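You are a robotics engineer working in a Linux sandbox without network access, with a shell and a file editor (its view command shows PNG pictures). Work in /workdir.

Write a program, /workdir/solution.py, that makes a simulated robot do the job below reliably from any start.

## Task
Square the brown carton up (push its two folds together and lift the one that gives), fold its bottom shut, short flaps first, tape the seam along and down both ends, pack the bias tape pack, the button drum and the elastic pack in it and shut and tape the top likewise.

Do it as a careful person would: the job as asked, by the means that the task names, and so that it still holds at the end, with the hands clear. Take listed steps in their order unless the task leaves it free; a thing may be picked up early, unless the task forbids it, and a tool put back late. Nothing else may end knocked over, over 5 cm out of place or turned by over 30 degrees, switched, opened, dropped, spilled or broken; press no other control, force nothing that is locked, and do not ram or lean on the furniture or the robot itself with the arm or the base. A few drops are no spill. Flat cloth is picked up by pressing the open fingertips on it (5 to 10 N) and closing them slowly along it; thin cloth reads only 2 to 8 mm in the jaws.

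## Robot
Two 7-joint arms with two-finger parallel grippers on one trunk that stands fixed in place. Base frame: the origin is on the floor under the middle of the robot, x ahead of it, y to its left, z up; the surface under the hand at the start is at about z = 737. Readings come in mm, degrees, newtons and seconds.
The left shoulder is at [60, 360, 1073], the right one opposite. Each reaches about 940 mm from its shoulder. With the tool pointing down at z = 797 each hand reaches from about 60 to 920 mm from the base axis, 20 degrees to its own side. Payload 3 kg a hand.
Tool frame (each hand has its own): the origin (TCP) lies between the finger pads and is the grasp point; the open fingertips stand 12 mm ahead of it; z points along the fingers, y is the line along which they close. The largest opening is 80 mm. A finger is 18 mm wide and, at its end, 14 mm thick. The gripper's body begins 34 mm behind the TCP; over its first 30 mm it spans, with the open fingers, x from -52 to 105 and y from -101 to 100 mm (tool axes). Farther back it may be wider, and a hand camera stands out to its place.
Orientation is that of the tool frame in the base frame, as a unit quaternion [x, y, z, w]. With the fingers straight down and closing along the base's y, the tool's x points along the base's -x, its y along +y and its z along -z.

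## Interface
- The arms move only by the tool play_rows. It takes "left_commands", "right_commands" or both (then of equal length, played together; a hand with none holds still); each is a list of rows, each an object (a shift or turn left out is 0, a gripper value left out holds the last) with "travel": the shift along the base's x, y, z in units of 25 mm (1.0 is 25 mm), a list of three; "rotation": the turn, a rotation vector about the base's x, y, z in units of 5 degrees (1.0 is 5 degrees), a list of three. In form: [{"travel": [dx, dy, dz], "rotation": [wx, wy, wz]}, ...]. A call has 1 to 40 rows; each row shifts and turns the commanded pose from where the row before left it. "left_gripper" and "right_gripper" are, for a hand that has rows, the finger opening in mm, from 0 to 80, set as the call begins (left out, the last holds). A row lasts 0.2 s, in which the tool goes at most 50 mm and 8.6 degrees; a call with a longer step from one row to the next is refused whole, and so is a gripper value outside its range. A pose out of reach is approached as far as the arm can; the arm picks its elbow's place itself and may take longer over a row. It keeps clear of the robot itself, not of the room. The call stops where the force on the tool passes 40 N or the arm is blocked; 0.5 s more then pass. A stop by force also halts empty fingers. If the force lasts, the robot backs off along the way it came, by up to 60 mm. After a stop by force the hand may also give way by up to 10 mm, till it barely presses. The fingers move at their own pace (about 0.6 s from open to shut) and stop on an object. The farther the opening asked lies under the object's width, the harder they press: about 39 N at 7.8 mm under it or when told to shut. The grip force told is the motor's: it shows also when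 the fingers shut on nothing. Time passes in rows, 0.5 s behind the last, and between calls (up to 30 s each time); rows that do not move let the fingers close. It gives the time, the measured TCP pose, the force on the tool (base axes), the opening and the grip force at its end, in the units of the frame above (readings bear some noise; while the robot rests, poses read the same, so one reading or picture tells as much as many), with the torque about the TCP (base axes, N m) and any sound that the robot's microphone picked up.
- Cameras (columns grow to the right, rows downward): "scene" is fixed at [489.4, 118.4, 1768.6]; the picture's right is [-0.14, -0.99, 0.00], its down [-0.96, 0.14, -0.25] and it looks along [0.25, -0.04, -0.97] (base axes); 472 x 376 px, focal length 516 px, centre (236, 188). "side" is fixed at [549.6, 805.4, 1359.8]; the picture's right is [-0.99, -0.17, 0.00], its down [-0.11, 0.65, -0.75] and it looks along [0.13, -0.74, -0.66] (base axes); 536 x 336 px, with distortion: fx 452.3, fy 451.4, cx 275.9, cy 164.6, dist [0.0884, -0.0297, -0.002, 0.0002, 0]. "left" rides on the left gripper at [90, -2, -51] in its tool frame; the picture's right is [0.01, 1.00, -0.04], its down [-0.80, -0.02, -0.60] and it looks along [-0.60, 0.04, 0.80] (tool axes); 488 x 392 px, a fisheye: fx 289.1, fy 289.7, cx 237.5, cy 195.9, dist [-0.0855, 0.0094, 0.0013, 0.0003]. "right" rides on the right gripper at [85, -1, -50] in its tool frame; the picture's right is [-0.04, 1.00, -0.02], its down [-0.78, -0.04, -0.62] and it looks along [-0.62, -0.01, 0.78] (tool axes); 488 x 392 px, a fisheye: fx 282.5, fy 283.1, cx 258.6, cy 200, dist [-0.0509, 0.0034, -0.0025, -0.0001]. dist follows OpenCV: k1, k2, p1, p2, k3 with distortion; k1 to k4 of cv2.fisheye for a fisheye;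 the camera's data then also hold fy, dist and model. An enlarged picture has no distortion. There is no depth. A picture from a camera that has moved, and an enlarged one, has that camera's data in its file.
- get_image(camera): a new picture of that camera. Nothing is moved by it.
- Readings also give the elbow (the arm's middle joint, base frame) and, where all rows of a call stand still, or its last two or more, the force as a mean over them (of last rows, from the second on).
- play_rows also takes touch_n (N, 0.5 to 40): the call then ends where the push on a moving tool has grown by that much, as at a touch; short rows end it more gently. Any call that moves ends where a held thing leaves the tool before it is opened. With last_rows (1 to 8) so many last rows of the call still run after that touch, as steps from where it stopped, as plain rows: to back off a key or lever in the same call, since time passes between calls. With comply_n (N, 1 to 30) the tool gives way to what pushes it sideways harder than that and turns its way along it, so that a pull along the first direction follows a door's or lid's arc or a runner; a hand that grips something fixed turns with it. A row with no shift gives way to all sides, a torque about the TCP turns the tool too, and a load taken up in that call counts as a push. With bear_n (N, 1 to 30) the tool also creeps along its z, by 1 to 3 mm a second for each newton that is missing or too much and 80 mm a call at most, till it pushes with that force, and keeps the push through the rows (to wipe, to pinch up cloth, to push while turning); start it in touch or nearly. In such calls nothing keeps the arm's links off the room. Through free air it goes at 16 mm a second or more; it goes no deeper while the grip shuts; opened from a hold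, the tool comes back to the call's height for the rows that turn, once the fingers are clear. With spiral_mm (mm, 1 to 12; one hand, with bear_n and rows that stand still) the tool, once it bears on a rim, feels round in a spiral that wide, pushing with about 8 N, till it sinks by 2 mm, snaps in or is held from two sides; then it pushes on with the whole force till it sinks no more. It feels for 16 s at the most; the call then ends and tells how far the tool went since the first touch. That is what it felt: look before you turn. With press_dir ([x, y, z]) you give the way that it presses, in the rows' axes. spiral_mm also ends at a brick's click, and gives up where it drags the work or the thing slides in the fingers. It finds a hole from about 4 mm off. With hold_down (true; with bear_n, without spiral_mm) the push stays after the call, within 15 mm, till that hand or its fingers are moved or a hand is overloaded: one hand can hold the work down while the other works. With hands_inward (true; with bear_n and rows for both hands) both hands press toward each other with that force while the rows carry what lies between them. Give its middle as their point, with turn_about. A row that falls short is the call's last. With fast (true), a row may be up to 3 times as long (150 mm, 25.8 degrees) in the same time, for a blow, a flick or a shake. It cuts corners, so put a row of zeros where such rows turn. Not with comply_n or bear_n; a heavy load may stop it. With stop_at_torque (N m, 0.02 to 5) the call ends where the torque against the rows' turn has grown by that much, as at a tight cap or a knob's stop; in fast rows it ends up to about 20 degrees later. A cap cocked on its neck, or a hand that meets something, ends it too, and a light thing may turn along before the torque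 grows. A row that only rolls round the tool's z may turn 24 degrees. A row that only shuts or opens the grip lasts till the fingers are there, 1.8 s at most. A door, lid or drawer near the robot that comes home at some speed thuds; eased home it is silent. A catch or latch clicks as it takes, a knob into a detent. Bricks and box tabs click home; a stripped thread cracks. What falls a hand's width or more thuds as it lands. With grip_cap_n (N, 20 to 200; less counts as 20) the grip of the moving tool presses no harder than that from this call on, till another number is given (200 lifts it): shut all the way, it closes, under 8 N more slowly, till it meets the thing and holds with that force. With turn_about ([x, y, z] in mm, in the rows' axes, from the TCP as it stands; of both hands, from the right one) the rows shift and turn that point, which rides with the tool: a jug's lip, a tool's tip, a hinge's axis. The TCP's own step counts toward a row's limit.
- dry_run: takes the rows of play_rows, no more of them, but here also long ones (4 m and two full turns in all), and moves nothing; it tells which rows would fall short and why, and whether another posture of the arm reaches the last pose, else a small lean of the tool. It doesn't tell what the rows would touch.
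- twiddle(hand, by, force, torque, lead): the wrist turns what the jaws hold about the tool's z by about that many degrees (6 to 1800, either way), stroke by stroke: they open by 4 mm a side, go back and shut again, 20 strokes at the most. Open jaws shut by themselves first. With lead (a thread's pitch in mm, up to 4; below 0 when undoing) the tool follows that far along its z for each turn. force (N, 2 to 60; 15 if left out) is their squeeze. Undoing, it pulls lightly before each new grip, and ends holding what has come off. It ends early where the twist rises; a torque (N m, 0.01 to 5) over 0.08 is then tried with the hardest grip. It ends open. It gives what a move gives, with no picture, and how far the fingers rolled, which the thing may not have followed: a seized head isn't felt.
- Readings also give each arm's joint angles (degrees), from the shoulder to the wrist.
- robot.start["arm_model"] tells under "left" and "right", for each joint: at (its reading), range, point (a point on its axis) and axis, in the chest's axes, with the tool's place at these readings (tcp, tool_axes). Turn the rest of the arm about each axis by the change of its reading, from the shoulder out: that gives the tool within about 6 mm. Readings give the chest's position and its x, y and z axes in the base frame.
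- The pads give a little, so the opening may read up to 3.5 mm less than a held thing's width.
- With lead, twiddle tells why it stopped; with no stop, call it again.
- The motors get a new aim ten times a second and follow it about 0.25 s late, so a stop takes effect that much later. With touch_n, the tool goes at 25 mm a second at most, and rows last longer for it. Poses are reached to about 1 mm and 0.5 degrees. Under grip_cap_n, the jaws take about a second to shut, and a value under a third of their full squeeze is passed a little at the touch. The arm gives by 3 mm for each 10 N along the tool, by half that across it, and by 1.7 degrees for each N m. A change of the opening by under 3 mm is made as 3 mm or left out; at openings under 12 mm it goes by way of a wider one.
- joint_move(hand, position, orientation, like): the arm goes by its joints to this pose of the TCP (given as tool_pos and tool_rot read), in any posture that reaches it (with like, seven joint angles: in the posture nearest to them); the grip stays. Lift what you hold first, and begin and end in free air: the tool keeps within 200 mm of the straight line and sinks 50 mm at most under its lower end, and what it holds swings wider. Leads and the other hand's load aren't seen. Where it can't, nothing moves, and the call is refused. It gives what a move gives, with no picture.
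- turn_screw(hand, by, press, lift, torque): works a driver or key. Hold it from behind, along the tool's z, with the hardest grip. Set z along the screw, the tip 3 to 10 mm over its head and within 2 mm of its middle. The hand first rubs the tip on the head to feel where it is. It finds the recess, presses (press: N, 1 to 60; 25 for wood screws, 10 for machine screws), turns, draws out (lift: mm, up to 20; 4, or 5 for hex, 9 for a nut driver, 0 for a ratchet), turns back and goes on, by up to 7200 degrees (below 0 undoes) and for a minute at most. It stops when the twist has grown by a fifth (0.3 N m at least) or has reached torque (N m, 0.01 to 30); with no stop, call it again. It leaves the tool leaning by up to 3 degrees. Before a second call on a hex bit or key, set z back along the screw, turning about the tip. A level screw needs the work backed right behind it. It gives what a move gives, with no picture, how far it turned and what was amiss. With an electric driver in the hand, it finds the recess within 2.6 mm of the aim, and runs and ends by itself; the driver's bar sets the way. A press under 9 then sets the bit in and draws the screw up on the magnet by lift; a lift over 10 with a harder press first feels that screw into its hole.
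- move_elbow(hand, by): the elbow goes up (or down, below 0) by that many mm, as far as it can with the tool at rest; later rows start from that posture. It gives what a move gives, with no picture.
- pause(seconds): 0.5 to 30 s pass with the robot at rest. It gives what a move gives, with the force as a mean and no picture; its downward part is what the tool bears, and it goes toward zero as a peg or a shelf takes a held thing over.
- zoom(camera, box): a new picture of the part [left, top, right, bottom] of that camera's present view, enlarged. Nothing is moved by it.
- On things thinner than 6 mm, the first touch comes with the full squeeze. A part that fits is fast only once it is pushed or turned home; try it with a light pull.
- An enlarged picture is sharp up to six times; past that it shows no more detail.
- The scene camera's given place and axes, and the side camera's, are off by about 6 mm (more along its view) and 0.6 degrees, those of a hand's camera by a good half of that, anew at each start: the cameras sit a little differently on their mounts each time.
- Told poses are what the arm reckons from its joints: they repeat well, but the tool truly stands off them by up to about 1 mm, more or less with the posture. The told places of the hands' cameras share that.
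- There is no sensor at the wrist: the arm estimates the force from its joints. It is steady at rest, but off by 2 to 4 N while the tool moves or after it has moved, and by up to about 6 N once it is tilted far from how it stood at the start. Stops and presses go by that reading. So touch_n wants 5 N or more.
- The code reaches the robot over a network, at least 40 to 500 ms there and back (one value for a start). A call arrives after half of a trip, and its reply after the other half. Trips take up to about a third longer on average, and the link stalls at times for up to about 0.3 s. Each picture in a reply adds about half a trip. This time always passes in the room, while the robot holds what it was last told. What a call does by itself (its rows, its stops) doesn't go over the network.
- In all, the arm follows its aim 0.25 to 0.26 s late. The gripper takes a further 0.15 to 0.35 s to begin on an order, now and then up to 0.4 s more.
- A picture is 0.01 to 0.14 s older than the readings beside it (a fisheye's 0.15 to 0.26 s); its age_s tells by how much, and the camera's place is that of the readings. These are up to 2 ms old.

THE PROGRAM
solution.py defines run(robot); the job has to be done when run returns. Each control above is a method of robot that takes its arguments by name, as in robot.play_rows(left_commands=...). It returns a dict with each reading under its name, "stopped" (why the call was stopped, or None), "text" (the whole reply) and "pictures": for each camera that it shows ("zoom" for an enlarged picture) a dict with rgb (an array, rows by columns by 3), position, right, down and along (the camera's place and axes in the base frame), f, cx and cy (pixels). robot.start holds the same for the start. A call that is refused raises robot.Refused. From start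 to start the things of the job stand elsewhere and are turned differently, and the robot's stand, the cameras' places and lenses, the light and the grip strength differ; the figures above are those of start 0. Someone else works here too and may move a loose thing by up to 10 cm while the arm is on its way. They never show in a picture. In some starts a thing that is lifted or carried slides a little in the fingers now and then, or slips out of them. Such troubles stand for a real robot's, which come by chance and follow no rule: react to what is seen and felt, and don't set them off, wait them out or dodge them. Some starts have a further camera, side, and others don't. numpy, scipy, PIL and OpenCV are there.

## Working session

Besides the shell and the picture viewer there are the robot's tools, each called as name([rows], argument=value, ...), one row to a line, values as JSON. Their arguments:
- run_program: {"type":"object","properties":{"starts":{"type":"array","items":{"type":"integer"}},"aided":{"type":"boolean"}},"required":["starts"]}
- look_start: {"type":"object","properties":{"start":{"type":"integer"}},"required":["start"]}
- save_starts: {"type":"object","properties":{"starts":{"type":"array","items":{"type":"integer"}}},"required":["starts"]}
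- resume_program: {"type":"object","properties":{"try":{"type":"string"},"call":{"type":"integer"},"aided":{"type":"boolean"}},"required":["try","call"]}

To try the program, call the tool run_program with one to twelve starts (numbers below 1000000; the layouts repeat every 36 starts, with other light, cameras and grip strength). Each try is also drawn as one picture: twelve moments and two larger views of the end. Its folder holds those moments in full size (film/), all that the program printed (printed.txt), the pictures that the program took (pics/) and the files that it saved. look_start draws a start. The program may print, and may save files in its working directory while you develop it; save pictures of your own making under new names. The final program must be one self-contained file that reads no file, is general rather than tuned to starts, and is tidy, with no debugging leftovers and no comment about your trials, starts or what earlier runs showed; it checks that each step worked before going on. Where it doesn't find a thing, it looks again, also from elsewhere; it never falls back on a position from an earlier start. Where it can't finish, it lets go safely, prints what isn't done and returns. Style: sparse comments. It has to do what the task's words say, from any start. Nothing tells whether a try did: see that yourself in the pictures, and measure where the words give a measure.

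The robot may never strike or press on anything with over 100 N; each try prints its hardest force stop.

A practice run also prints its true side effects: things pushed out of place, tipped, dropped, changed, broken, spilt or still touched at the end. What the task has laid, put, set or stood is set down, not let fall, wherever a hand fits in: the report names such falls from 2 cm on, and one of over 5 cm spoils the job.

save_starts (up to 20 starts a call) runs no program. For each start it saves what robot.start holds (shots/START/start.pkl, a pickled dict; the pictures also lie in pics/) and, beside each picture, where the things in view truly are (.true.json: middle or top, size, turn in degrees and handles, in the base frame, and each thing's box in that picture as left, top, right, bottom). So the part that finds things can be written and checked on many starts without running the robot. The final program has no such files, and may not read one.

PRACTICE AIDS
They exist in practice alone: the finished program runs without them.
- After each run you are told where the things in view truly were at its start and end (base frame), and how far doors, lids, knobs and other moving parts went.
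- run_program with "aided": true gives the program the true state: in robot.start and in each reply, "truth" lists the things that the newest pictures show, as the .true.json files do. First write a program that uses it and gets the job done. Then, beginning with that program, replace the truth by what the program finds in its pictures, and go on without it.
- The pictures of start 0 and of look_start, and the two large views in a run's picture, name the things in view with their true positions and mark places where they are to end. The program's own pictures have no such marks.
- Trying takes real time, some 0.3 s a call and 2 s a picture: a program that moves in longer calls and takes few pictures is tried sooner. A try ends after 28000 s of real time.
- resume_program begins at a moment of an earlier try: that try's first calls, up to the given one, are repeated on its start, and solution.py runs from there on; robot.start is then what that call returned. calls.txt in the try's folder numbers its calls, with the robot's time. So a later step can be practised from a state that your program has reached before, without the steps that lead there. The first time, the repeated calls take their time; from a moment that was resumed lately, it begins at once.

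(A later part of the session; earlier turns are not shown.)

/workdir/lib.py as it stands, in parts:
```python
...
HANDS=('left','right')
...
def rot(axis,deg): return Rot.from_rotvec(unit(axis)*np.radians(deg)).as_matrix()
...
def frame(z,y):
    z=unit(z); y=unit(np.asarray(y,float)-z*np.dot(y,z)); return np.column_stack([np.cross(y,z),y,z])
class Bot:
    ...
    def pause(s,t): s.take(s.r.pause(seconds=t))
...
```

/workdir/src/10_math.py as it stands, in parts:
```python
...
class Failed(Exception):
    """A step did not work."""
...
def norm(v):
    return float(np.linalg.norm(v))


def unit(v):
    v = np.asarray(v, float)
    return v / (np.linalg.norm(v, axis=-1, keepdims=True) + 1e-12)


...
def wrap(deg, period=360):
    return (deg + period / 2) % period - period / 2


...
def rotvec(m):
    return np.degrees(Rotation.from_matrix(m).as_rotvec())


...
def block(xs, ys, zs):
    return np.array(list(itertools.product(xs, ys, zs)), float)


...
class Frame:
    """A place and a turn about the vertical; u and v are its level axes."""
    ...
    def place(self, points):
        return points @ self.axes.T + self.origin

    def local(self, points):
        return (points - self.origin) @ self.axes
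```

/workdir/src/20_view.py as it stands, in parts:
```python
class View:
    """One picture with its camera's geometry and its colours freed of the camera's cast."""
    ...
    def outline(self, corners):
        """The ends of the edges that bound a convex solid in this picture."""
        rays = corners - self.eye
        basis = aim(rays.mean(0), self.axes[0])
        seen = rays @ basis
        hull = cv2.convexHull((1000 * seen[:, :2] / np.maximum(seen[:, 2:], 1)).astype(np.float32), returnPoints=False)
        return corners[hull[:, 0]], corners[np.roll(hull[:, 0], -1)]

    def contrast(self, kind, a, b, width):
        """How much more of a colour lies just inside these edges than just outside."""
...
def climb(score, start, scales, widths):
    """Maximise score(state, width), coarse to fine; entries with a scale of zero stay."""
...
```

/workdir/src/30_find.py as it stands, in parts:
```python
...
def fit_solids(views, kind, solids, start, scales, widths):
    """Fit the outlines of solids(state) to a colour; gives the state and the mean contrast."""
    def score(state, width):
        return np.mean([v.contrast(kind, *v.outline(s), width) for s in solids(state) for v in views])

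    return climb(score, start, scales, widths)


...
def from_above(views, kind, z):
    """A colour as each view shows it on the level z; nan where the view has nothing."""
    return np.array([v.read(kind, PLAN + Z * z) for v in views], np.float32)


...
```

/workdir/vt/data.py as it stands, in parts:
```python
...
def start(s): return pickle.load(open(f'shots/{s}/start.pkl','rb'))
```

View /workdir/m.png

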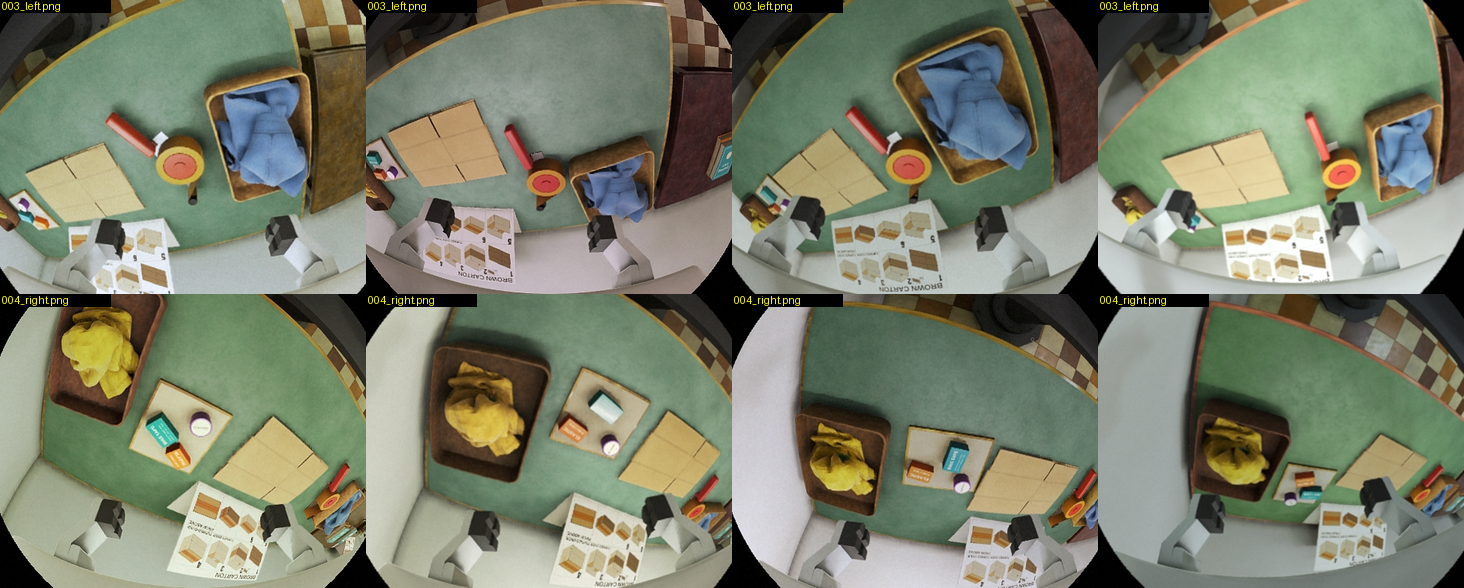

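```bash
cd /workdir && cat > src/35_carton.py <<'E'
def tube(angle):
    """The corners of the carton lying on a long wall, opened by this angle, in the flat carton's frame."""
    low = block((-183.5 - 5 * sin(angle), 33.5 + 5 * sin(angle)), (-126.5, 126.5), (0, 7))
    return np.vstack([low, low + 150 * vec(cos(angle), 0, sin(angle))])


def fit_tube(views, guess):
    """The frame of the lying carton and how far it is open."""
    state, quality = max((fit_solids(views, 'card', lambda s: [Frame(*s[:4]).place(tube(np.clip(s[4], 0, 130)))],
                                     (*guess.state, angle), (1, 1, 0.3, 0, 0.6), (30, 14, 6, 4))
                          for angle in (10, 75)), key=lambda f: f[1])
    return (Frame(*state[:4]), state[4]) if quality > 0.25 else (None, 0)


def fit_box(views, guess, table, spread=24):
    """The frame of the standing carton, from its foot and its upright edges, and how far it is out of square."""
    height = guess.origin[2] - table
    shape = block((-113.5, 113.5), (-78.5, 78.5), (-height, 0))

    def score(state, width):
        corners = Frame(*state[:4]).place(shape + np.outer(shape[:, 1], (sin(state[4]), cos(state[4]) - 1, 0)))
        total = 0
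        for view in views:
            a, b = view.outline(corners)
            low = np.minimum(a[:, 2], b[:, 2]) < table + 1
            total += view.contrast('card', a[low], b[low], width)
        return total / len(views)

    steps, turns = np.arange(-spread, spread + 1, 24), np.arange(-spread // 3, spread // 3 + 1, 8)
    starts = [vec(*guess.state, 0) + vec(*shift, 0, 0) for shift in block(steps, steps, turns)]
    state, _ = climb(score, max(starts, key=lambda s: score(s, 26)), (1, 1, 0.4, 0, 0), (20,))
    state, quality = climb(score, state, (1, 1, 0.4, 0, 0.6), (10, 5, 3))
    return (Frame(*state[:4]), state[4]) if quality > 0.3 else (None, 0)


def patch(u0, u1, v0, v1):
    return block(np.linspace(u0, u1, int((u1 - u0) / 25) + 2), np.linspace(v0, v1, int((v1 - v0) / 25) + 2), [0])


class Bench:
    """The table's near edge and the room between the things on it; the carton counts as room."""

    def __init__(self, views, flat, gun):
        free = np.nan_to_num(from_above(views, 'table', flat.origin[2])).max(0) > 0.5
        free |= (abs(flat.local(PLAN))[..., :2] < (194, 136)).all(-1)
        free = ndimage.median_filter(free, 9)
        ys = np.flatnonzero(abs(PLAN[0, :, 1] - 100) < 340)[::6]
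        x, y = PLAN[free[:, ys].argmax(0), ys, :2].T
        self.slope = np.median((x[10:] - x[:-10]) / (y[10:] - y[:-10]))
        self.edge = np.median(x - self.slope * y)
        free |= self.inset(PLAN) < 30
        free &= ~(abs(gun.local(PLAN) - X * 40)[..., :2] < (158, 22)).all(-1)
        self.gaps = CELL * (ndimage.distance_transform_edt(free) - ndimage.distance_transform_edt(~free))

    def inset(self, points):
        return points[..., 0] - self.edge - self.slope * points[..., 1]

    def room(self, points):
        cells = np.moveaxis((points - PLAN[0, 0])[..., :2] / CELL, -1, 0)
        return ndimage.map_coordinates(self.gaps, cells, order=1, mode='nearest')

    def crowding(self, points, margin):
        return (np.maximum(margin - self.room(points), 0)**2).sum(-1)

    def spot(self, footprint, wish, xs, ys, yaws, inset):
        """The place nearest to the wish at which a footprint has room."""
        def cost(frame):
            off = (frame.state - wish.state) * vec(1, 1, 4, 0)
            return self.crowding(frame.place(footprint), 20) + off @ off / 30 + 50 * max(inset - self.inset(frame.origin), 0)**2

        return min((Frame(*s, wish.origin[2]) for s in block(xs, ys, yaws)), key=cost)

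    def route(self, flat, goal):
        """Frames through which the flat carton can slide to the goal."""
        a, b = flat.state, goal.state.copy()
        b[2] = a[2] + wrap(b[2] - a[2])
        rim = patch(-187, 187, -127, 127)
        rim = rim[(abs(rim[:, :2]) > (186, 126)).any(1)]

        def path(x, y, early, late):
            vias = [vec(x, y, a[2] + (b[2] - a[2]) * k, a[3]) for k in (early, late)]
            return [Frame(*s) for p, q in zip([a, *vias], [*vias, b]) for s in np.linspace(p, q, 7)[1:]]

        def cost(frames):
            places = np.array([f.place(rim) for f in [flat, *frames]])
            overhang = np.maximum(85 - self.inset(np.array([f.origin for f in frames])), 0)
            return self.crowding(places, 14).sum() / 10 + 5 * overhang @ overhang + np.linalg.norm(np.diff(places, axis=0), axis=2).mean(1).sum()

        vias = block(np.arange(-45, 140, 30) + b[0], np.arange(-90, 91, 30) + (a[1] + b[1]) / 2, [0])[:, :2]
        direct = path(*(a + b)[:2] / 2, 0.5, 0.5)
        return min([direct] + [path(*via, *turns) for via in vias for turns in ((0, 1), (0.5, 0.5), (0, 0.5))], key=cost)


E
cat > src/40_rig.py <<'E'
class Arm:
    """The kinematics of one arm."""

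    def __init__(self, model, chest):
        self.at, self.axes, self.points = vec(*model['at']), unit(model['axis']), np.array(model['point']) + chest
        self.tcp, self.turn = vec(*model['tcp']) + chest, np.array(model['tool_axes']).T
        self.low, self.high = np.array(model['range']).T
        self.shoulder = self.points[0]

    def forward(self, joints):
        turn, shift, axes, points = np.eye(3), np.zeros(3), [], []
        for axis, point, angle in zip(self.axes, self.points, joints - self.at):
            axes.append(turn @ axis)
            points.append(turn @ point + shift)
            turn = turn @ rot(axis, angle)
            shift = points[-1] - turn @ point
        return turn @ self.tcp + shift, turn @ self.turn, np.array(axes), np.array(points)

    def posture(self, pose, roll=-45):
        """Joint angles with the elbow up that give a pose, and their least distance from the joints' ends."""
        joints = vec(10, 20, 0, 110, 0, 60, roll)
        for _ in range(60):
            pos, turn, axes, points = self.forward(joints)
            error = np.r_[(pose[0] - pos) / 300, np.radians(rotvec(pose[1] @ turn.T))]
            jacobian = np.vstack([np.cross(axes, pos - points).T / 300, axes.T])
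            inverse = jacobian.T @ np.linalg.inv(jacobian @ jacobian.T + 1e-4 * np.eye(6))
            upright = -0.5 * np.radians(joints[2]) * np.eye(7)[2]
            step = np.degrees(inverse @ (error - jacobian @ upright) + upright)
            joints = joints + step * min(1, 15 / (abs(step).max() + 1e-9))
            joints[:6] = np.clip(joints, self.low, self.high)[:6]
            if abs(step).max() < 0.1:
                break
        middle = (self.low[6] + self.high[6]) / 2
        joints[6] = middle + wrap(joints[6] - middle)
        margin = min(*(joints - self.low), *(self.high - joints), joints[3] - 30)
        return joints, margin if norm(error) < 0.01 else -300 * norm(error)


class Rig:
    """Both arms and the cameras. A pose is a pair of a position and an orientation matrix."""

    def __init__(self, robot):
        self.robot, self.now, self.heard, self.settled = robot, robot.start, '', True
        self.arms = {h: Arm(robot.start['arm_model'][h], vec(*robot.start['chest position'])) for h in HANDS}
        self.aims = {h: self.pose(h) for h in HANDS}
        self.tones, self.shifts = {}, {}

    def pose(self, hand):
        return vec(*self.now[hand + '_tool_pos']), Rotation.from_quat(self.now[hand + '_tool_rot']).as_matrix()

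    def force(self, hand):
        return vec(*self.now[hand + '_wrist_force'])

    def width(self, hand):
        return self.now[hand + '_grip_width']

    def go(self, left=(), right=(), step=45, turn=8, still=0, opening=None, **options):
        """Lead the hands through their poses in step; tells whether a touch that was asked for ended it."""
        paths = {h: path for h, path in zip(HANDS, (left, right)) if path}
        rows = {h: [] for h in paths}
        for i in range(max(map(len, paths.values()))):
            goals = {h: path[min(i, len(path) - 1)] for h, path in paths.items()}
            moves = {h: (p - self.aims[h][0], rotvec(r @ self.aims[h][1].T)) for h, (p, r) in goals.items()}
            n = int(max(max(norm(a) / step, norm(b) / turn) for a, b in moves.values())) + 1
            for h, (a, b) in moves.items():
                rows[h] += [{'travel': (a / n / 25).tolist(), 'rotation': (b / n / 5).tolist()}] * n
            self.aims.update(goals)
        rows = {h: r + [{'travel': [0, 0, 0]}] * still for h, r in rows.items()}
        grips = {} if opening is None else {h + '_gripper': float(np.clip(opening, 0, 80)) for h in paths}
        for i in range(0, max(map(len, rows.values())), 40):
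            self.now = self.robot.play_rows(**{h + '_commands': r[i:i + 40] for h, r in rows.items()}, **grips, **options)
            self.heard += ' '.join(line for line in self.now['text'].split('\n') if 'heard' in line)
            self.settled, grips = still > 1, {}
            if self.now['stopped']:
                self.aims.update({h: self.pose(h) for h in paths})
                if 'touch_n' in options:
                    return True
                raise Failed(self.now['stopped'])
        if 'out of reach' in self.now['text'] and any(norm(self.pose(h)[0] - self.aims[h][0]) > 6 for h in paths):
            self.aims.update({h: self.pose(h) for h in paths})
            raise Failed('a pose is out of reach')
        return False

    def move(self, hand, *poses, **options):
        return self.go(**{hand: poses}, **options)

    def both(self, *pairs, **options):
        return self.go(*zip(*pairs), **options)

    def nudge(self, hand, shift, **options):
        return self.move(hand, shifted(self.aims[hand], shift), **options)

    def grip(self, hand, opening, **options):
        self.move(hand, self.aims[hand], opening=opening, still=5, **options)
        return self.width(hand)

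    def swing(self, hand, pose):
        """Go through free air by the joints, which also unwinds the wrist and raises the elbow."""
        joints, _ = self.arms[hand].posture(pose)
        self.now = self.robot.joint_move(hand=hand, position=pose[0].tolist(), like=joints.tolist(),
                                         orientation=Rotation.from_matrix(pose[1]).as_quat().tolist())
        self.aims[hand], self.settled = self.pose(hand), False
        if self.now['stopped']:
            raise Failed(self.now['stopped'])

    def look(self, camera):
        if not self.settled:
            self.now, self.settled = self.robot.pause(seconds=0.5), True
        view = View(self.robot.get_image(camera=camera)['pictures'][camera], self.tones.get(camera))
        self.tones[camera] = view.tone
        if camera in self.shifts:
            view.eye += self.pose(camera)[1] @ self.shifts[camera]
        return view


def shifted(pose, shift):
    return pose[0] + shift, pose[1]


def touching(point, normal, turn, opening=0, side=None):
    """The pose in which the fingertips, or only the one toward side, meet a plane at this point."""
    spans = (-opening / 2 - 13.5, opening / 2 + 13.5) if side is None else np.sign(turn[:, 1] @ side) * (opening / 2 + vec(0, 13.5))
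    tips = block((-9, 9), spans, [12]) @ turn.T
    gaps = tips @ normal - (tips @ normal).min()
    lead = np.average(tips - np.outer(gaps, normal), 0, np.exp(-gaps))
    return point - lead, turn


E
grep -h "out of reach\|stopped" runs/*/log.txt | cut -c1-420 | sort -u | head -24
```

```text
   >> hardest press of base, trunk or arm so far: 48 N | stopped in row 10 (right hand): the force on the tool passed its limit at 48 N (the readings are from after the stop); the commanded pose is now the measured one
   >> hardest press of base, trunk or arm so far: 48 N | stopped in row 8 (right hand): the force on the tool passed its limit at 48 N (the readings are from after the stop); the commanded pose is now the measured one
   >> heard: rip | stopped in row 6 (left hand): the force on the tool passed its limit at 40 N (the readings are from after the stop); the commanded pose is now the measured one
   >> left hand out of reach, approached as far as the arm can: row 1 (row 1: the arm is stretched; short by 7.0 mm and 0.0 degrees)
   >> left hand out of reach, approached as far as the arm can: row 12 (row 12: the arm is stretched; short by 14.0 mm and 7.0 degrees)
   >> left hand out of reach, approached as far as the arm can: row 13 (row 13: the arm is stretched; short by 9.0 mm and 6.0 degrees)
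   >> left hand out of reach, approached as far as the arm can: row 2 (row 2: the arm is stretched; short by 7.0 mm and 0.0 degrees)
   >> left hand out of reach, approached as far as the arm can: row 2 (row 2: the arm is stretched; short by 8.0 mm and 0.0 degrees)
   >> left hand out of reach, approached as far as the arm can: row 2 (row 2: the arm is stretched; short by 9.0 mm and 4.0 degrees)
   >> left hand out of reach, approached as far as the arm can: row 23 (row 23: joint 1 at its end (1 is at the shoulder); short by 8.0 mm and 5.0 degrees)
   >> left hand out of reach, approached as far as the arm can: row 25 (row 25: the arm would meet the other arm; short by 10.0 mm and 2.0 degrees)
   >> right hand out of reach, approached as far as the arm can: row 1 (row 1: the arm would meet the other arm; short by 17.0 mm and 0.0 degrees)
   >> right hand out of reach, approached as far as the arm can: row 2 (row 2: joint 2, 7 at its end (1 is at the shoulder); short by 6.0 mm and 8.0 degrees)
   >> right hand out of reach, approached as far as the arm can: row 3 (row 3: the arm is stretched; short by 23.0 mm and 0.0 degrees)
   >> right hand out of reach, approached as far as the arm can: row 5 (row 5: the arm is stretched; short by 9.0 mm and 4.0 degrees)
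   >> right hand out of reach, approached as far as the arm can: row 7 (row 7: the arm is stretched; short by 32.0 mm and 3.0 degrees)
   >> stopped in row 10 (right hand): the force on the tool passed its limit at 57 N (the readings are from after the stop); the commanded pose is now the measured one
   >> stopped in row 17 (left hand): the force on the tool passed its limit at 41 N (the readings are from after the stop); the commanded pose is now the measured one
   >> stopped in row 2 (right hand): the force on the tool passed its limit at 41 N (the readings are from after the stop); the commanded pose is now the measured one
   >> stopped in row 2 (right hand): the force on the tool passed its limit at 44 N (the readings are from after the stop); the commanded pose is now the measured one
   >> stopped in row 3 (left hand): the force on the tool passed its limit at 47 N (the readings are from after the stop); the commanded pose is now the measured one
   >> stopped in row 3 (right hand): the held thing left the tool; the commanded pose is now the measured one
   >> stopped in row 31 (left hand): the force on the tool passed its limit at 40 N (the readings are from after the stop); the commanded pose is now the measured one
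   >> stopped in row 4 (left hand): the force on the tool passed its limit at 40 N (the readings are from after the stop); the commanded pose is now the measured one
```

```bash
cd /workdir && grep -h "now lies\|as was asked" runs/*/log.txt runs/*/printed.txt | cut -c1-520 | sort -u | head -5; for r in 011 010; do cat runs/$r*/log.txt | cut -c1-130 | head -30; break; done; for r in 004 005 006; do cat runs/$r*/log.txt | cut -c1-130 | head -18; done
```

```text
   >> stopped in row 13 (right hand): the force on the tool changed by as much as was asked; the commanded pose now lies on the row's line, as far along as the tool got
   >> stopped in row 14 (left hand): the force on the tool changed by as much as was asked; the commanded pose now lies on the row's line, as far along as the tool got
stopped in row 13 (right hand): the force on the tool changed by as much as was asked; the commanded pose now lies on the row's line, as far along as the tool got
stopped in row 14 (left hand): the force on the tool changed by as much as was asked; the commanded pose now lies on the row's line, as far along as the tool got
0 t40 L 521,296,752 F 1.2,-2.5,1.3 R 519,-125,811 F 1.0,-0.5,-0.7 W25 B[0 -0 0 0] T[0 0 0 0] c 536,172,739 y-90 t0
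near t46 L 536,295,753 F 1.1,-1.8,1.9 R 537,-105,816 F 3.0,-0.4,-1.9 W25 B[0 -0 0 0] T[0 0 0 0] c 537,172,739 y-91 t0
on t48 L 536,296,753 F 1.7,-1.8,2.6 R 537,-75,810 F 3.7,-0.5,-1.9 W25 B[0 -0 0 0] T[0 0 0 0] c 537,175,739 y-90 t0
th40 t49 L 536,297,753 F 1.9,2.0,3.1 R 537,-58,836 F 3.7,-6.2,-0.8 W36 B[0 -0 0 0] T[0 0 0 0] c 537,176,739 y-90 t0
th55 t50 L 536,299,754 F 1.5,6.4,2.9 R 538,-31,864 F 4.1,-7.1,2.3 W52 B[0 -0 0 0] T[0 0 0 0] c 537,177,739 y-90 t0
th70 t52 L 537,301,755 F 0.6,9.9,6.4 R 538,4,886 F 3.1,-8.8,11.9 W67 B[0 -0 0 0] T[0 0 0 0] c 537,176,739 y-90 t0
th82 t54 L 537,302,755 F 0.6,13.4,4.7 R 539,36,896 F 1.8,-7.6,20.4 W80 B[0 -0 0 0] T[0 0 0 0] c 537,176,739 y-90 t0
left out t55 L 535,321,767 F 1.3,-3.9,1.5 R 539,36,896 F 2.4,-6.7,19.7 W80 B[0 -0 0 0] T[0 0 0 0] c 537,176,739 y-90 t0
th90 t58 L 536,352,967 F 1.3,-1.3,0.7 R 539,58,899 F 0.0,-3.4,23.4 W88 B[0 -0 0 0] T[0 0 0 0] c 537,177,739 y-90 t0
th100 t60 L 536,352,967 F 1.9,-1.6,2.1 R 539,84,898 F 3.3,2.5,18.6 W98 B[0 -0 0 0] T[0 0 0 0] c 537,177,739 y-90 t0
th110 t61 L 536,352,967 F 1.5,-2.0,2.3 R 539,112,894 F 4.9,4.1,16.1 W109 B[0 -0 0 0] T[0 0 0 0] c 537,177,739 y-90 t0
   >> stopped in row 3 (right hand): the held thing left the tool; the commanded pose is now the measured one
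th120 t62 L 536,352,967 F 1.3,-1.1,3.1 R 536,135,876 F 3.2,0.3,1.2 W125 B[0 -0 0 0] T[0 0 0 0] c 535,161,739 y-90 t0
th130 t64 L 536,352,967 F 1.5,0.1,2.4 R 536,156,860 F 2.5,-3.1,3.3 W135 B[0 -0 0 0] T[0 0 0 0] c 535,162,739 y-91 t0
th140 t65 L 536,351,967 F 1.7,-1.0,1.8 R 540,175,860 F -2.2,-13.1,32.1 W135 B[0 -0 0 0] T[0 0 0 0] c 539,180,739 y-91 t0
th130 t66 L 536,352,967 F 1.0,-1.1,2.2 R 536,159,860 F 2.0,0.5,0.7 W135 B[0 -0 0 0] T[0 0 0 0] c 534,165,739 y-92 t0
th120 t67 L 536,352,967 F 2.1,-1.0,1.9 R 536,136,876 F 1.9,0.6,-0.4 W125 B[0 -0 0 0] T[0 0 0 0] c 535,162,739 y-92 t0
th110 t68 L 536,352,967 F 1.8,-0.9,1.7 R 536,111,887 F 2.2,0.9,-1.8 W116 B[0 -0 0 0] T[0 0 0 0] c 536,159,739 y-91 t0
th100 t70 L 536,352,967 F 2.2,-1.0,1.2 R 535,86,895 F 1.8,1.8,3.0 W106 B[0 -0 0 0] T[0 0 0 0] c 535,159,739 y-91 t0
th90 t71 L 536,352,967 F 1.5,-1.1,0.1 R 535,60,899 F 0.6,1.1,8.3 W97 B[0 -0 0 0] T[0 0 0 0] c 535,159,739 y-91 t0
th80 t72 L 536,352,967 F 0.7,-1.6,0.0 R 535,33,899 F -2.1,0.8,12.2 W86 B[0 -0 0 0] T[0 0 0 0] c 536,159,739 y-91 t0
rel t73 L 536,352,967 F 1.8,-1.7,2.4 R 535,12,933 F 3.2,1.2,-4.0 W84 B[0 -0 0 0] T[0 0 0 0] c 536,159,739 y-91 t0
10s t84 L 536,352,967 F 1.4,-1.9,1.6 R 535,12,933 F 3.3,0.7,-3.9 W84 B[0 -0 0 0] T[0 0 0 0] c 536,159,739 y-91 t0
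above t=20 L [681.2 393.8 797.3] [0.9 0.9 2. ] R [663.6 -14.5 795.9] [ 1.6 -0.2 -1.6] rw=2 lb=0 rb=0 fb=0 bb=0 lt=0 rt=? ft=0 bt=0
real 21.372490406036377
press t=24 L [675.6 270.7 761. ] [-2.2  1.9  9.6] R [663.5 -14.9 796.7] [ 1.  -0.3  0. ] rw=2 lb=0 rb=0 fb=0 bb=0 lt=0 rt=? ft=0 b
dragged t=28 L [546.2 274.6 817. ] [0.6 2.  2.9] R [663.8 -14.6 796.4] [ 1.  -0.6 -0.8] rw=2 lb=0 rb=0 fb=0 bb=0 lt=0 rt=? ft=0 bt
   >> stops so far: 1, the hardest at 40 N | stopped in row 2 (right hand): the force on the tool passed its limit at 40 N (the re
low t=32 L [554.  400.1 754.4] [1.2 1.3 5. ] R [538.   -2.7 749.3] [-2.9 -3.3 10.5] rw=2 lb=0 rb=0 fb=0 bb=0 lt=0 rt=? ft=0 bt=0 [
   >> stops so far: 1, the hardest at 40 N
push270 t=33 L [554.5 401.8 755.6] [1.7 2.9 3.3] R [537.5   5.1 750.1] [ 1.2 -7.3 -1.7] rw=2 lb=0 rb=0 fb=0 bb=0 lt=0 rt=? ft=0 bt
   >> stops so far: 1, the hardest at 40 N
push262 t=34 L [555.4 403.9 756.7] [1.7 5.8 5.3] R [538.7  11.2 750.4] [ -0.8 -10.4  -0.9] rw=2 lb=0 rb=0 fb=0 bb=0 lt=0 rt=? ft=0
   >> stops so far: 1, the hardest at 40 N
push254 t=35 L [555.7 405.4 757.5] [2.3 9.6 8.3] R [539.2  16.9 750.4] [ -2.7 -15.2  -0.8] rw=2 lb=0 rb=0 fb=0 bb=0 lt=0 rt=? ft=0
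   >> stops so far: 1, the hardest at 40 N
push246 t=36 L [555.5 404.3 759.2] [ 1.6  9.1 11.1] R [539.1  26.  751.8] [  0.3 -13.8  -0.8] rw=2 lb=0 rb=0 fb=0 bb=0 lt=0 rt=? f
   >> stops so far: 1, the hardest at 40 N
push238 t=38 L [555.7 404.6 759.5] [ 1.9  8.4 10. ] R [539.3  34.2 752.7] [  0.7 -13.6  -2.2] rw=2 lb=0 rb=0 fb=0 bb=0 lt=0 rt=? f
   >> stops so far: 1, the hardest at 40 N
push230 t=39 L [556.1 405.  759.8] [ 0.6  8.1 11.3] R [540.1  41.4 752.9] [  0.9 -15.7  -1.2] rw=2 lb=0 rb=0 fb=0 bb=0 lt=0 rt=? f
press t=5 L [679.8 340.9 758.5] [-2.6  3.1  9.8] R [666.9  49.5 761.9] [-3.1 -4.2  5.8] rw=2 lw=2 lb=0 rb=0 fb=0 bb=0 lt=0 rt=? ft
drag t=8 L [522.6 241.7 758.4] [5.7 7.6 8.8] R [521.9 -49.6 762. ] [ 4.3 -0.1  7. ] rw=2 lw=2 lb=0 rb=0 fb=0 bb=0 lt=0 rt=? ft=0 b
low t=12 L [519.6 298.1 749.8] [ 1.9 -0.4  2. ] R [ 519.4 -110.1  752. ] [1.8 0.4 0.4] rw=2 lw=2 lb=0 rb=0 fb=0 bb=0 lt=0 rt=? ft=
push0 t=13 L [520.1 292.8 749.6] [ 1.8  4.4 -0.1] R [ 519.3 -102.2  750.9] [ 1.4 -0.6 -0.8] rw=2 lw=2 lb=0 rb=0 fb=0 bb=0 lt=0 rt=
push4 t=14 L [520.7 289.5 749.9] [2.2 7.7 1.2] R [519.5 -99.8 752.1] [ 0.6 -4.1 -0.7] rw=2 lw=2 lb=0 rb=0 fb=0 bb=0 lt=0 rt=? ft=0
push8 t=15 L [521.  288.7 749.9] [ 1.5 14.2  2.2] R [519.2 -98.7 752.2] [ -0.1 -11.4  -2. ] rw=2 lw=2 lb=0 rb=0 fb=0 bb=0 lt=0 rt=
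push12 t=16 L [520.2 288.3 749.8] [ 1.4 22.4  1.9] R [519.8 -98.9 752.9] [ -0.5 -19.3  -1.9] rw=2 lw=2 lb=0 rb=0 fb=0 bb=0 lt=0 rt
push16 t=17 L [520.1 288.2 749.7] [ 1.1 29.5  2.8] R [520.1 -98.8 753.5] [  0.  -28.5  -1.7] rw=2 lw=2 lb=0 rb=0 fb=0 bb=0 lt=0 rt
push20 t=18 L [520.4 288.  749.8] [ 1.5 36.7  3.3] R [521.  -98.8 754.1] [ -0.3 -37.3  -0.7] rw=2 lw=2 lb=0 rb=0 fb=0 bb=0 lt=0 rt
   >> stopped in row 2 (right hand): the force on the tool passed its limit at 44 N (the readings are from after the stop); the co
push24 t=18 L [520.2 287.9 750. ] [0.5 3.3 2.1] R [520.8 -99.3 754.6] [ 1.2 -3.4 -0.5] rw=2 lw=2 lb=0 rb=0 fb=0 bb=0 lt=0 rt=? ft=
th10 t=20 L [520.1 292.4 750. ] [0.  0.1 1.7] R [519.8 -96.5 770.8] [ 1.9 -0.2 -1.9] rw=2 lw=2 lb=0 rb=0 fb=0 bb=0 lt=0 rt=? ft=0 
th20 t=22 L [520.1 292.4 750.1] [-0.1  0.   1.6] R [520.2 -89.9 796.3] [ 0.9 -1.1 -1.7] rw=2 lw=2 lb=0 rb=0 fb=0 bb=0 lt=0 rt=? ft
th30 t=23 L [520.2 292.4 750. ] [ 0.3 -0.1  1.7] R [520.1 -78.4 819.1] [ 1.5 -0.2 -0.8] rw=2 lw=2 lb=0 rb=0 fb=0 bb=0 lt=0 rt=? ft
th45 t=25 L [520.1 292.4 750.1] [ 0.3 -0.3  1.6] R [519.1 -54.2 850.9] [ 1.7 -1.4 -1.4] rw=2 lw=2 lb=0 rb=0 fb=0 bb=0 lt=0 rt=? ft
th60 t=28 L [520.1 297.1 753.3] [0.9 0.4 0.9] R [519.4 -23.3 874.4] [ 0.7 -1.8 -2. ] rw=2 lw=2 lb=0 rb=0 fb=0 bb=0 lt=0 rt=? ft=0 
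th75 t=30 L [520.1 297.1 753.3] [0.9 0.4 0.9] R [520.2  13.1 889.4] [ 2.2 -1.4 -0.5] rw=2 lw=2 lb=0 rb=0 fb=0 bb=0 lt=0 rt=? ft=0 
75 t=30 L [520.1 297.1 753.3] [0.9 0.4 0.9] R [520.2  13.1 889.4] [ 2.2 -1.4 -0.5] rw=2 lw=2 lb=0 rb=0 fb=0 bb=0 lt=0 rt=? ft=0 btcat: 'runs/004*/log.txt': No such file or directory
```

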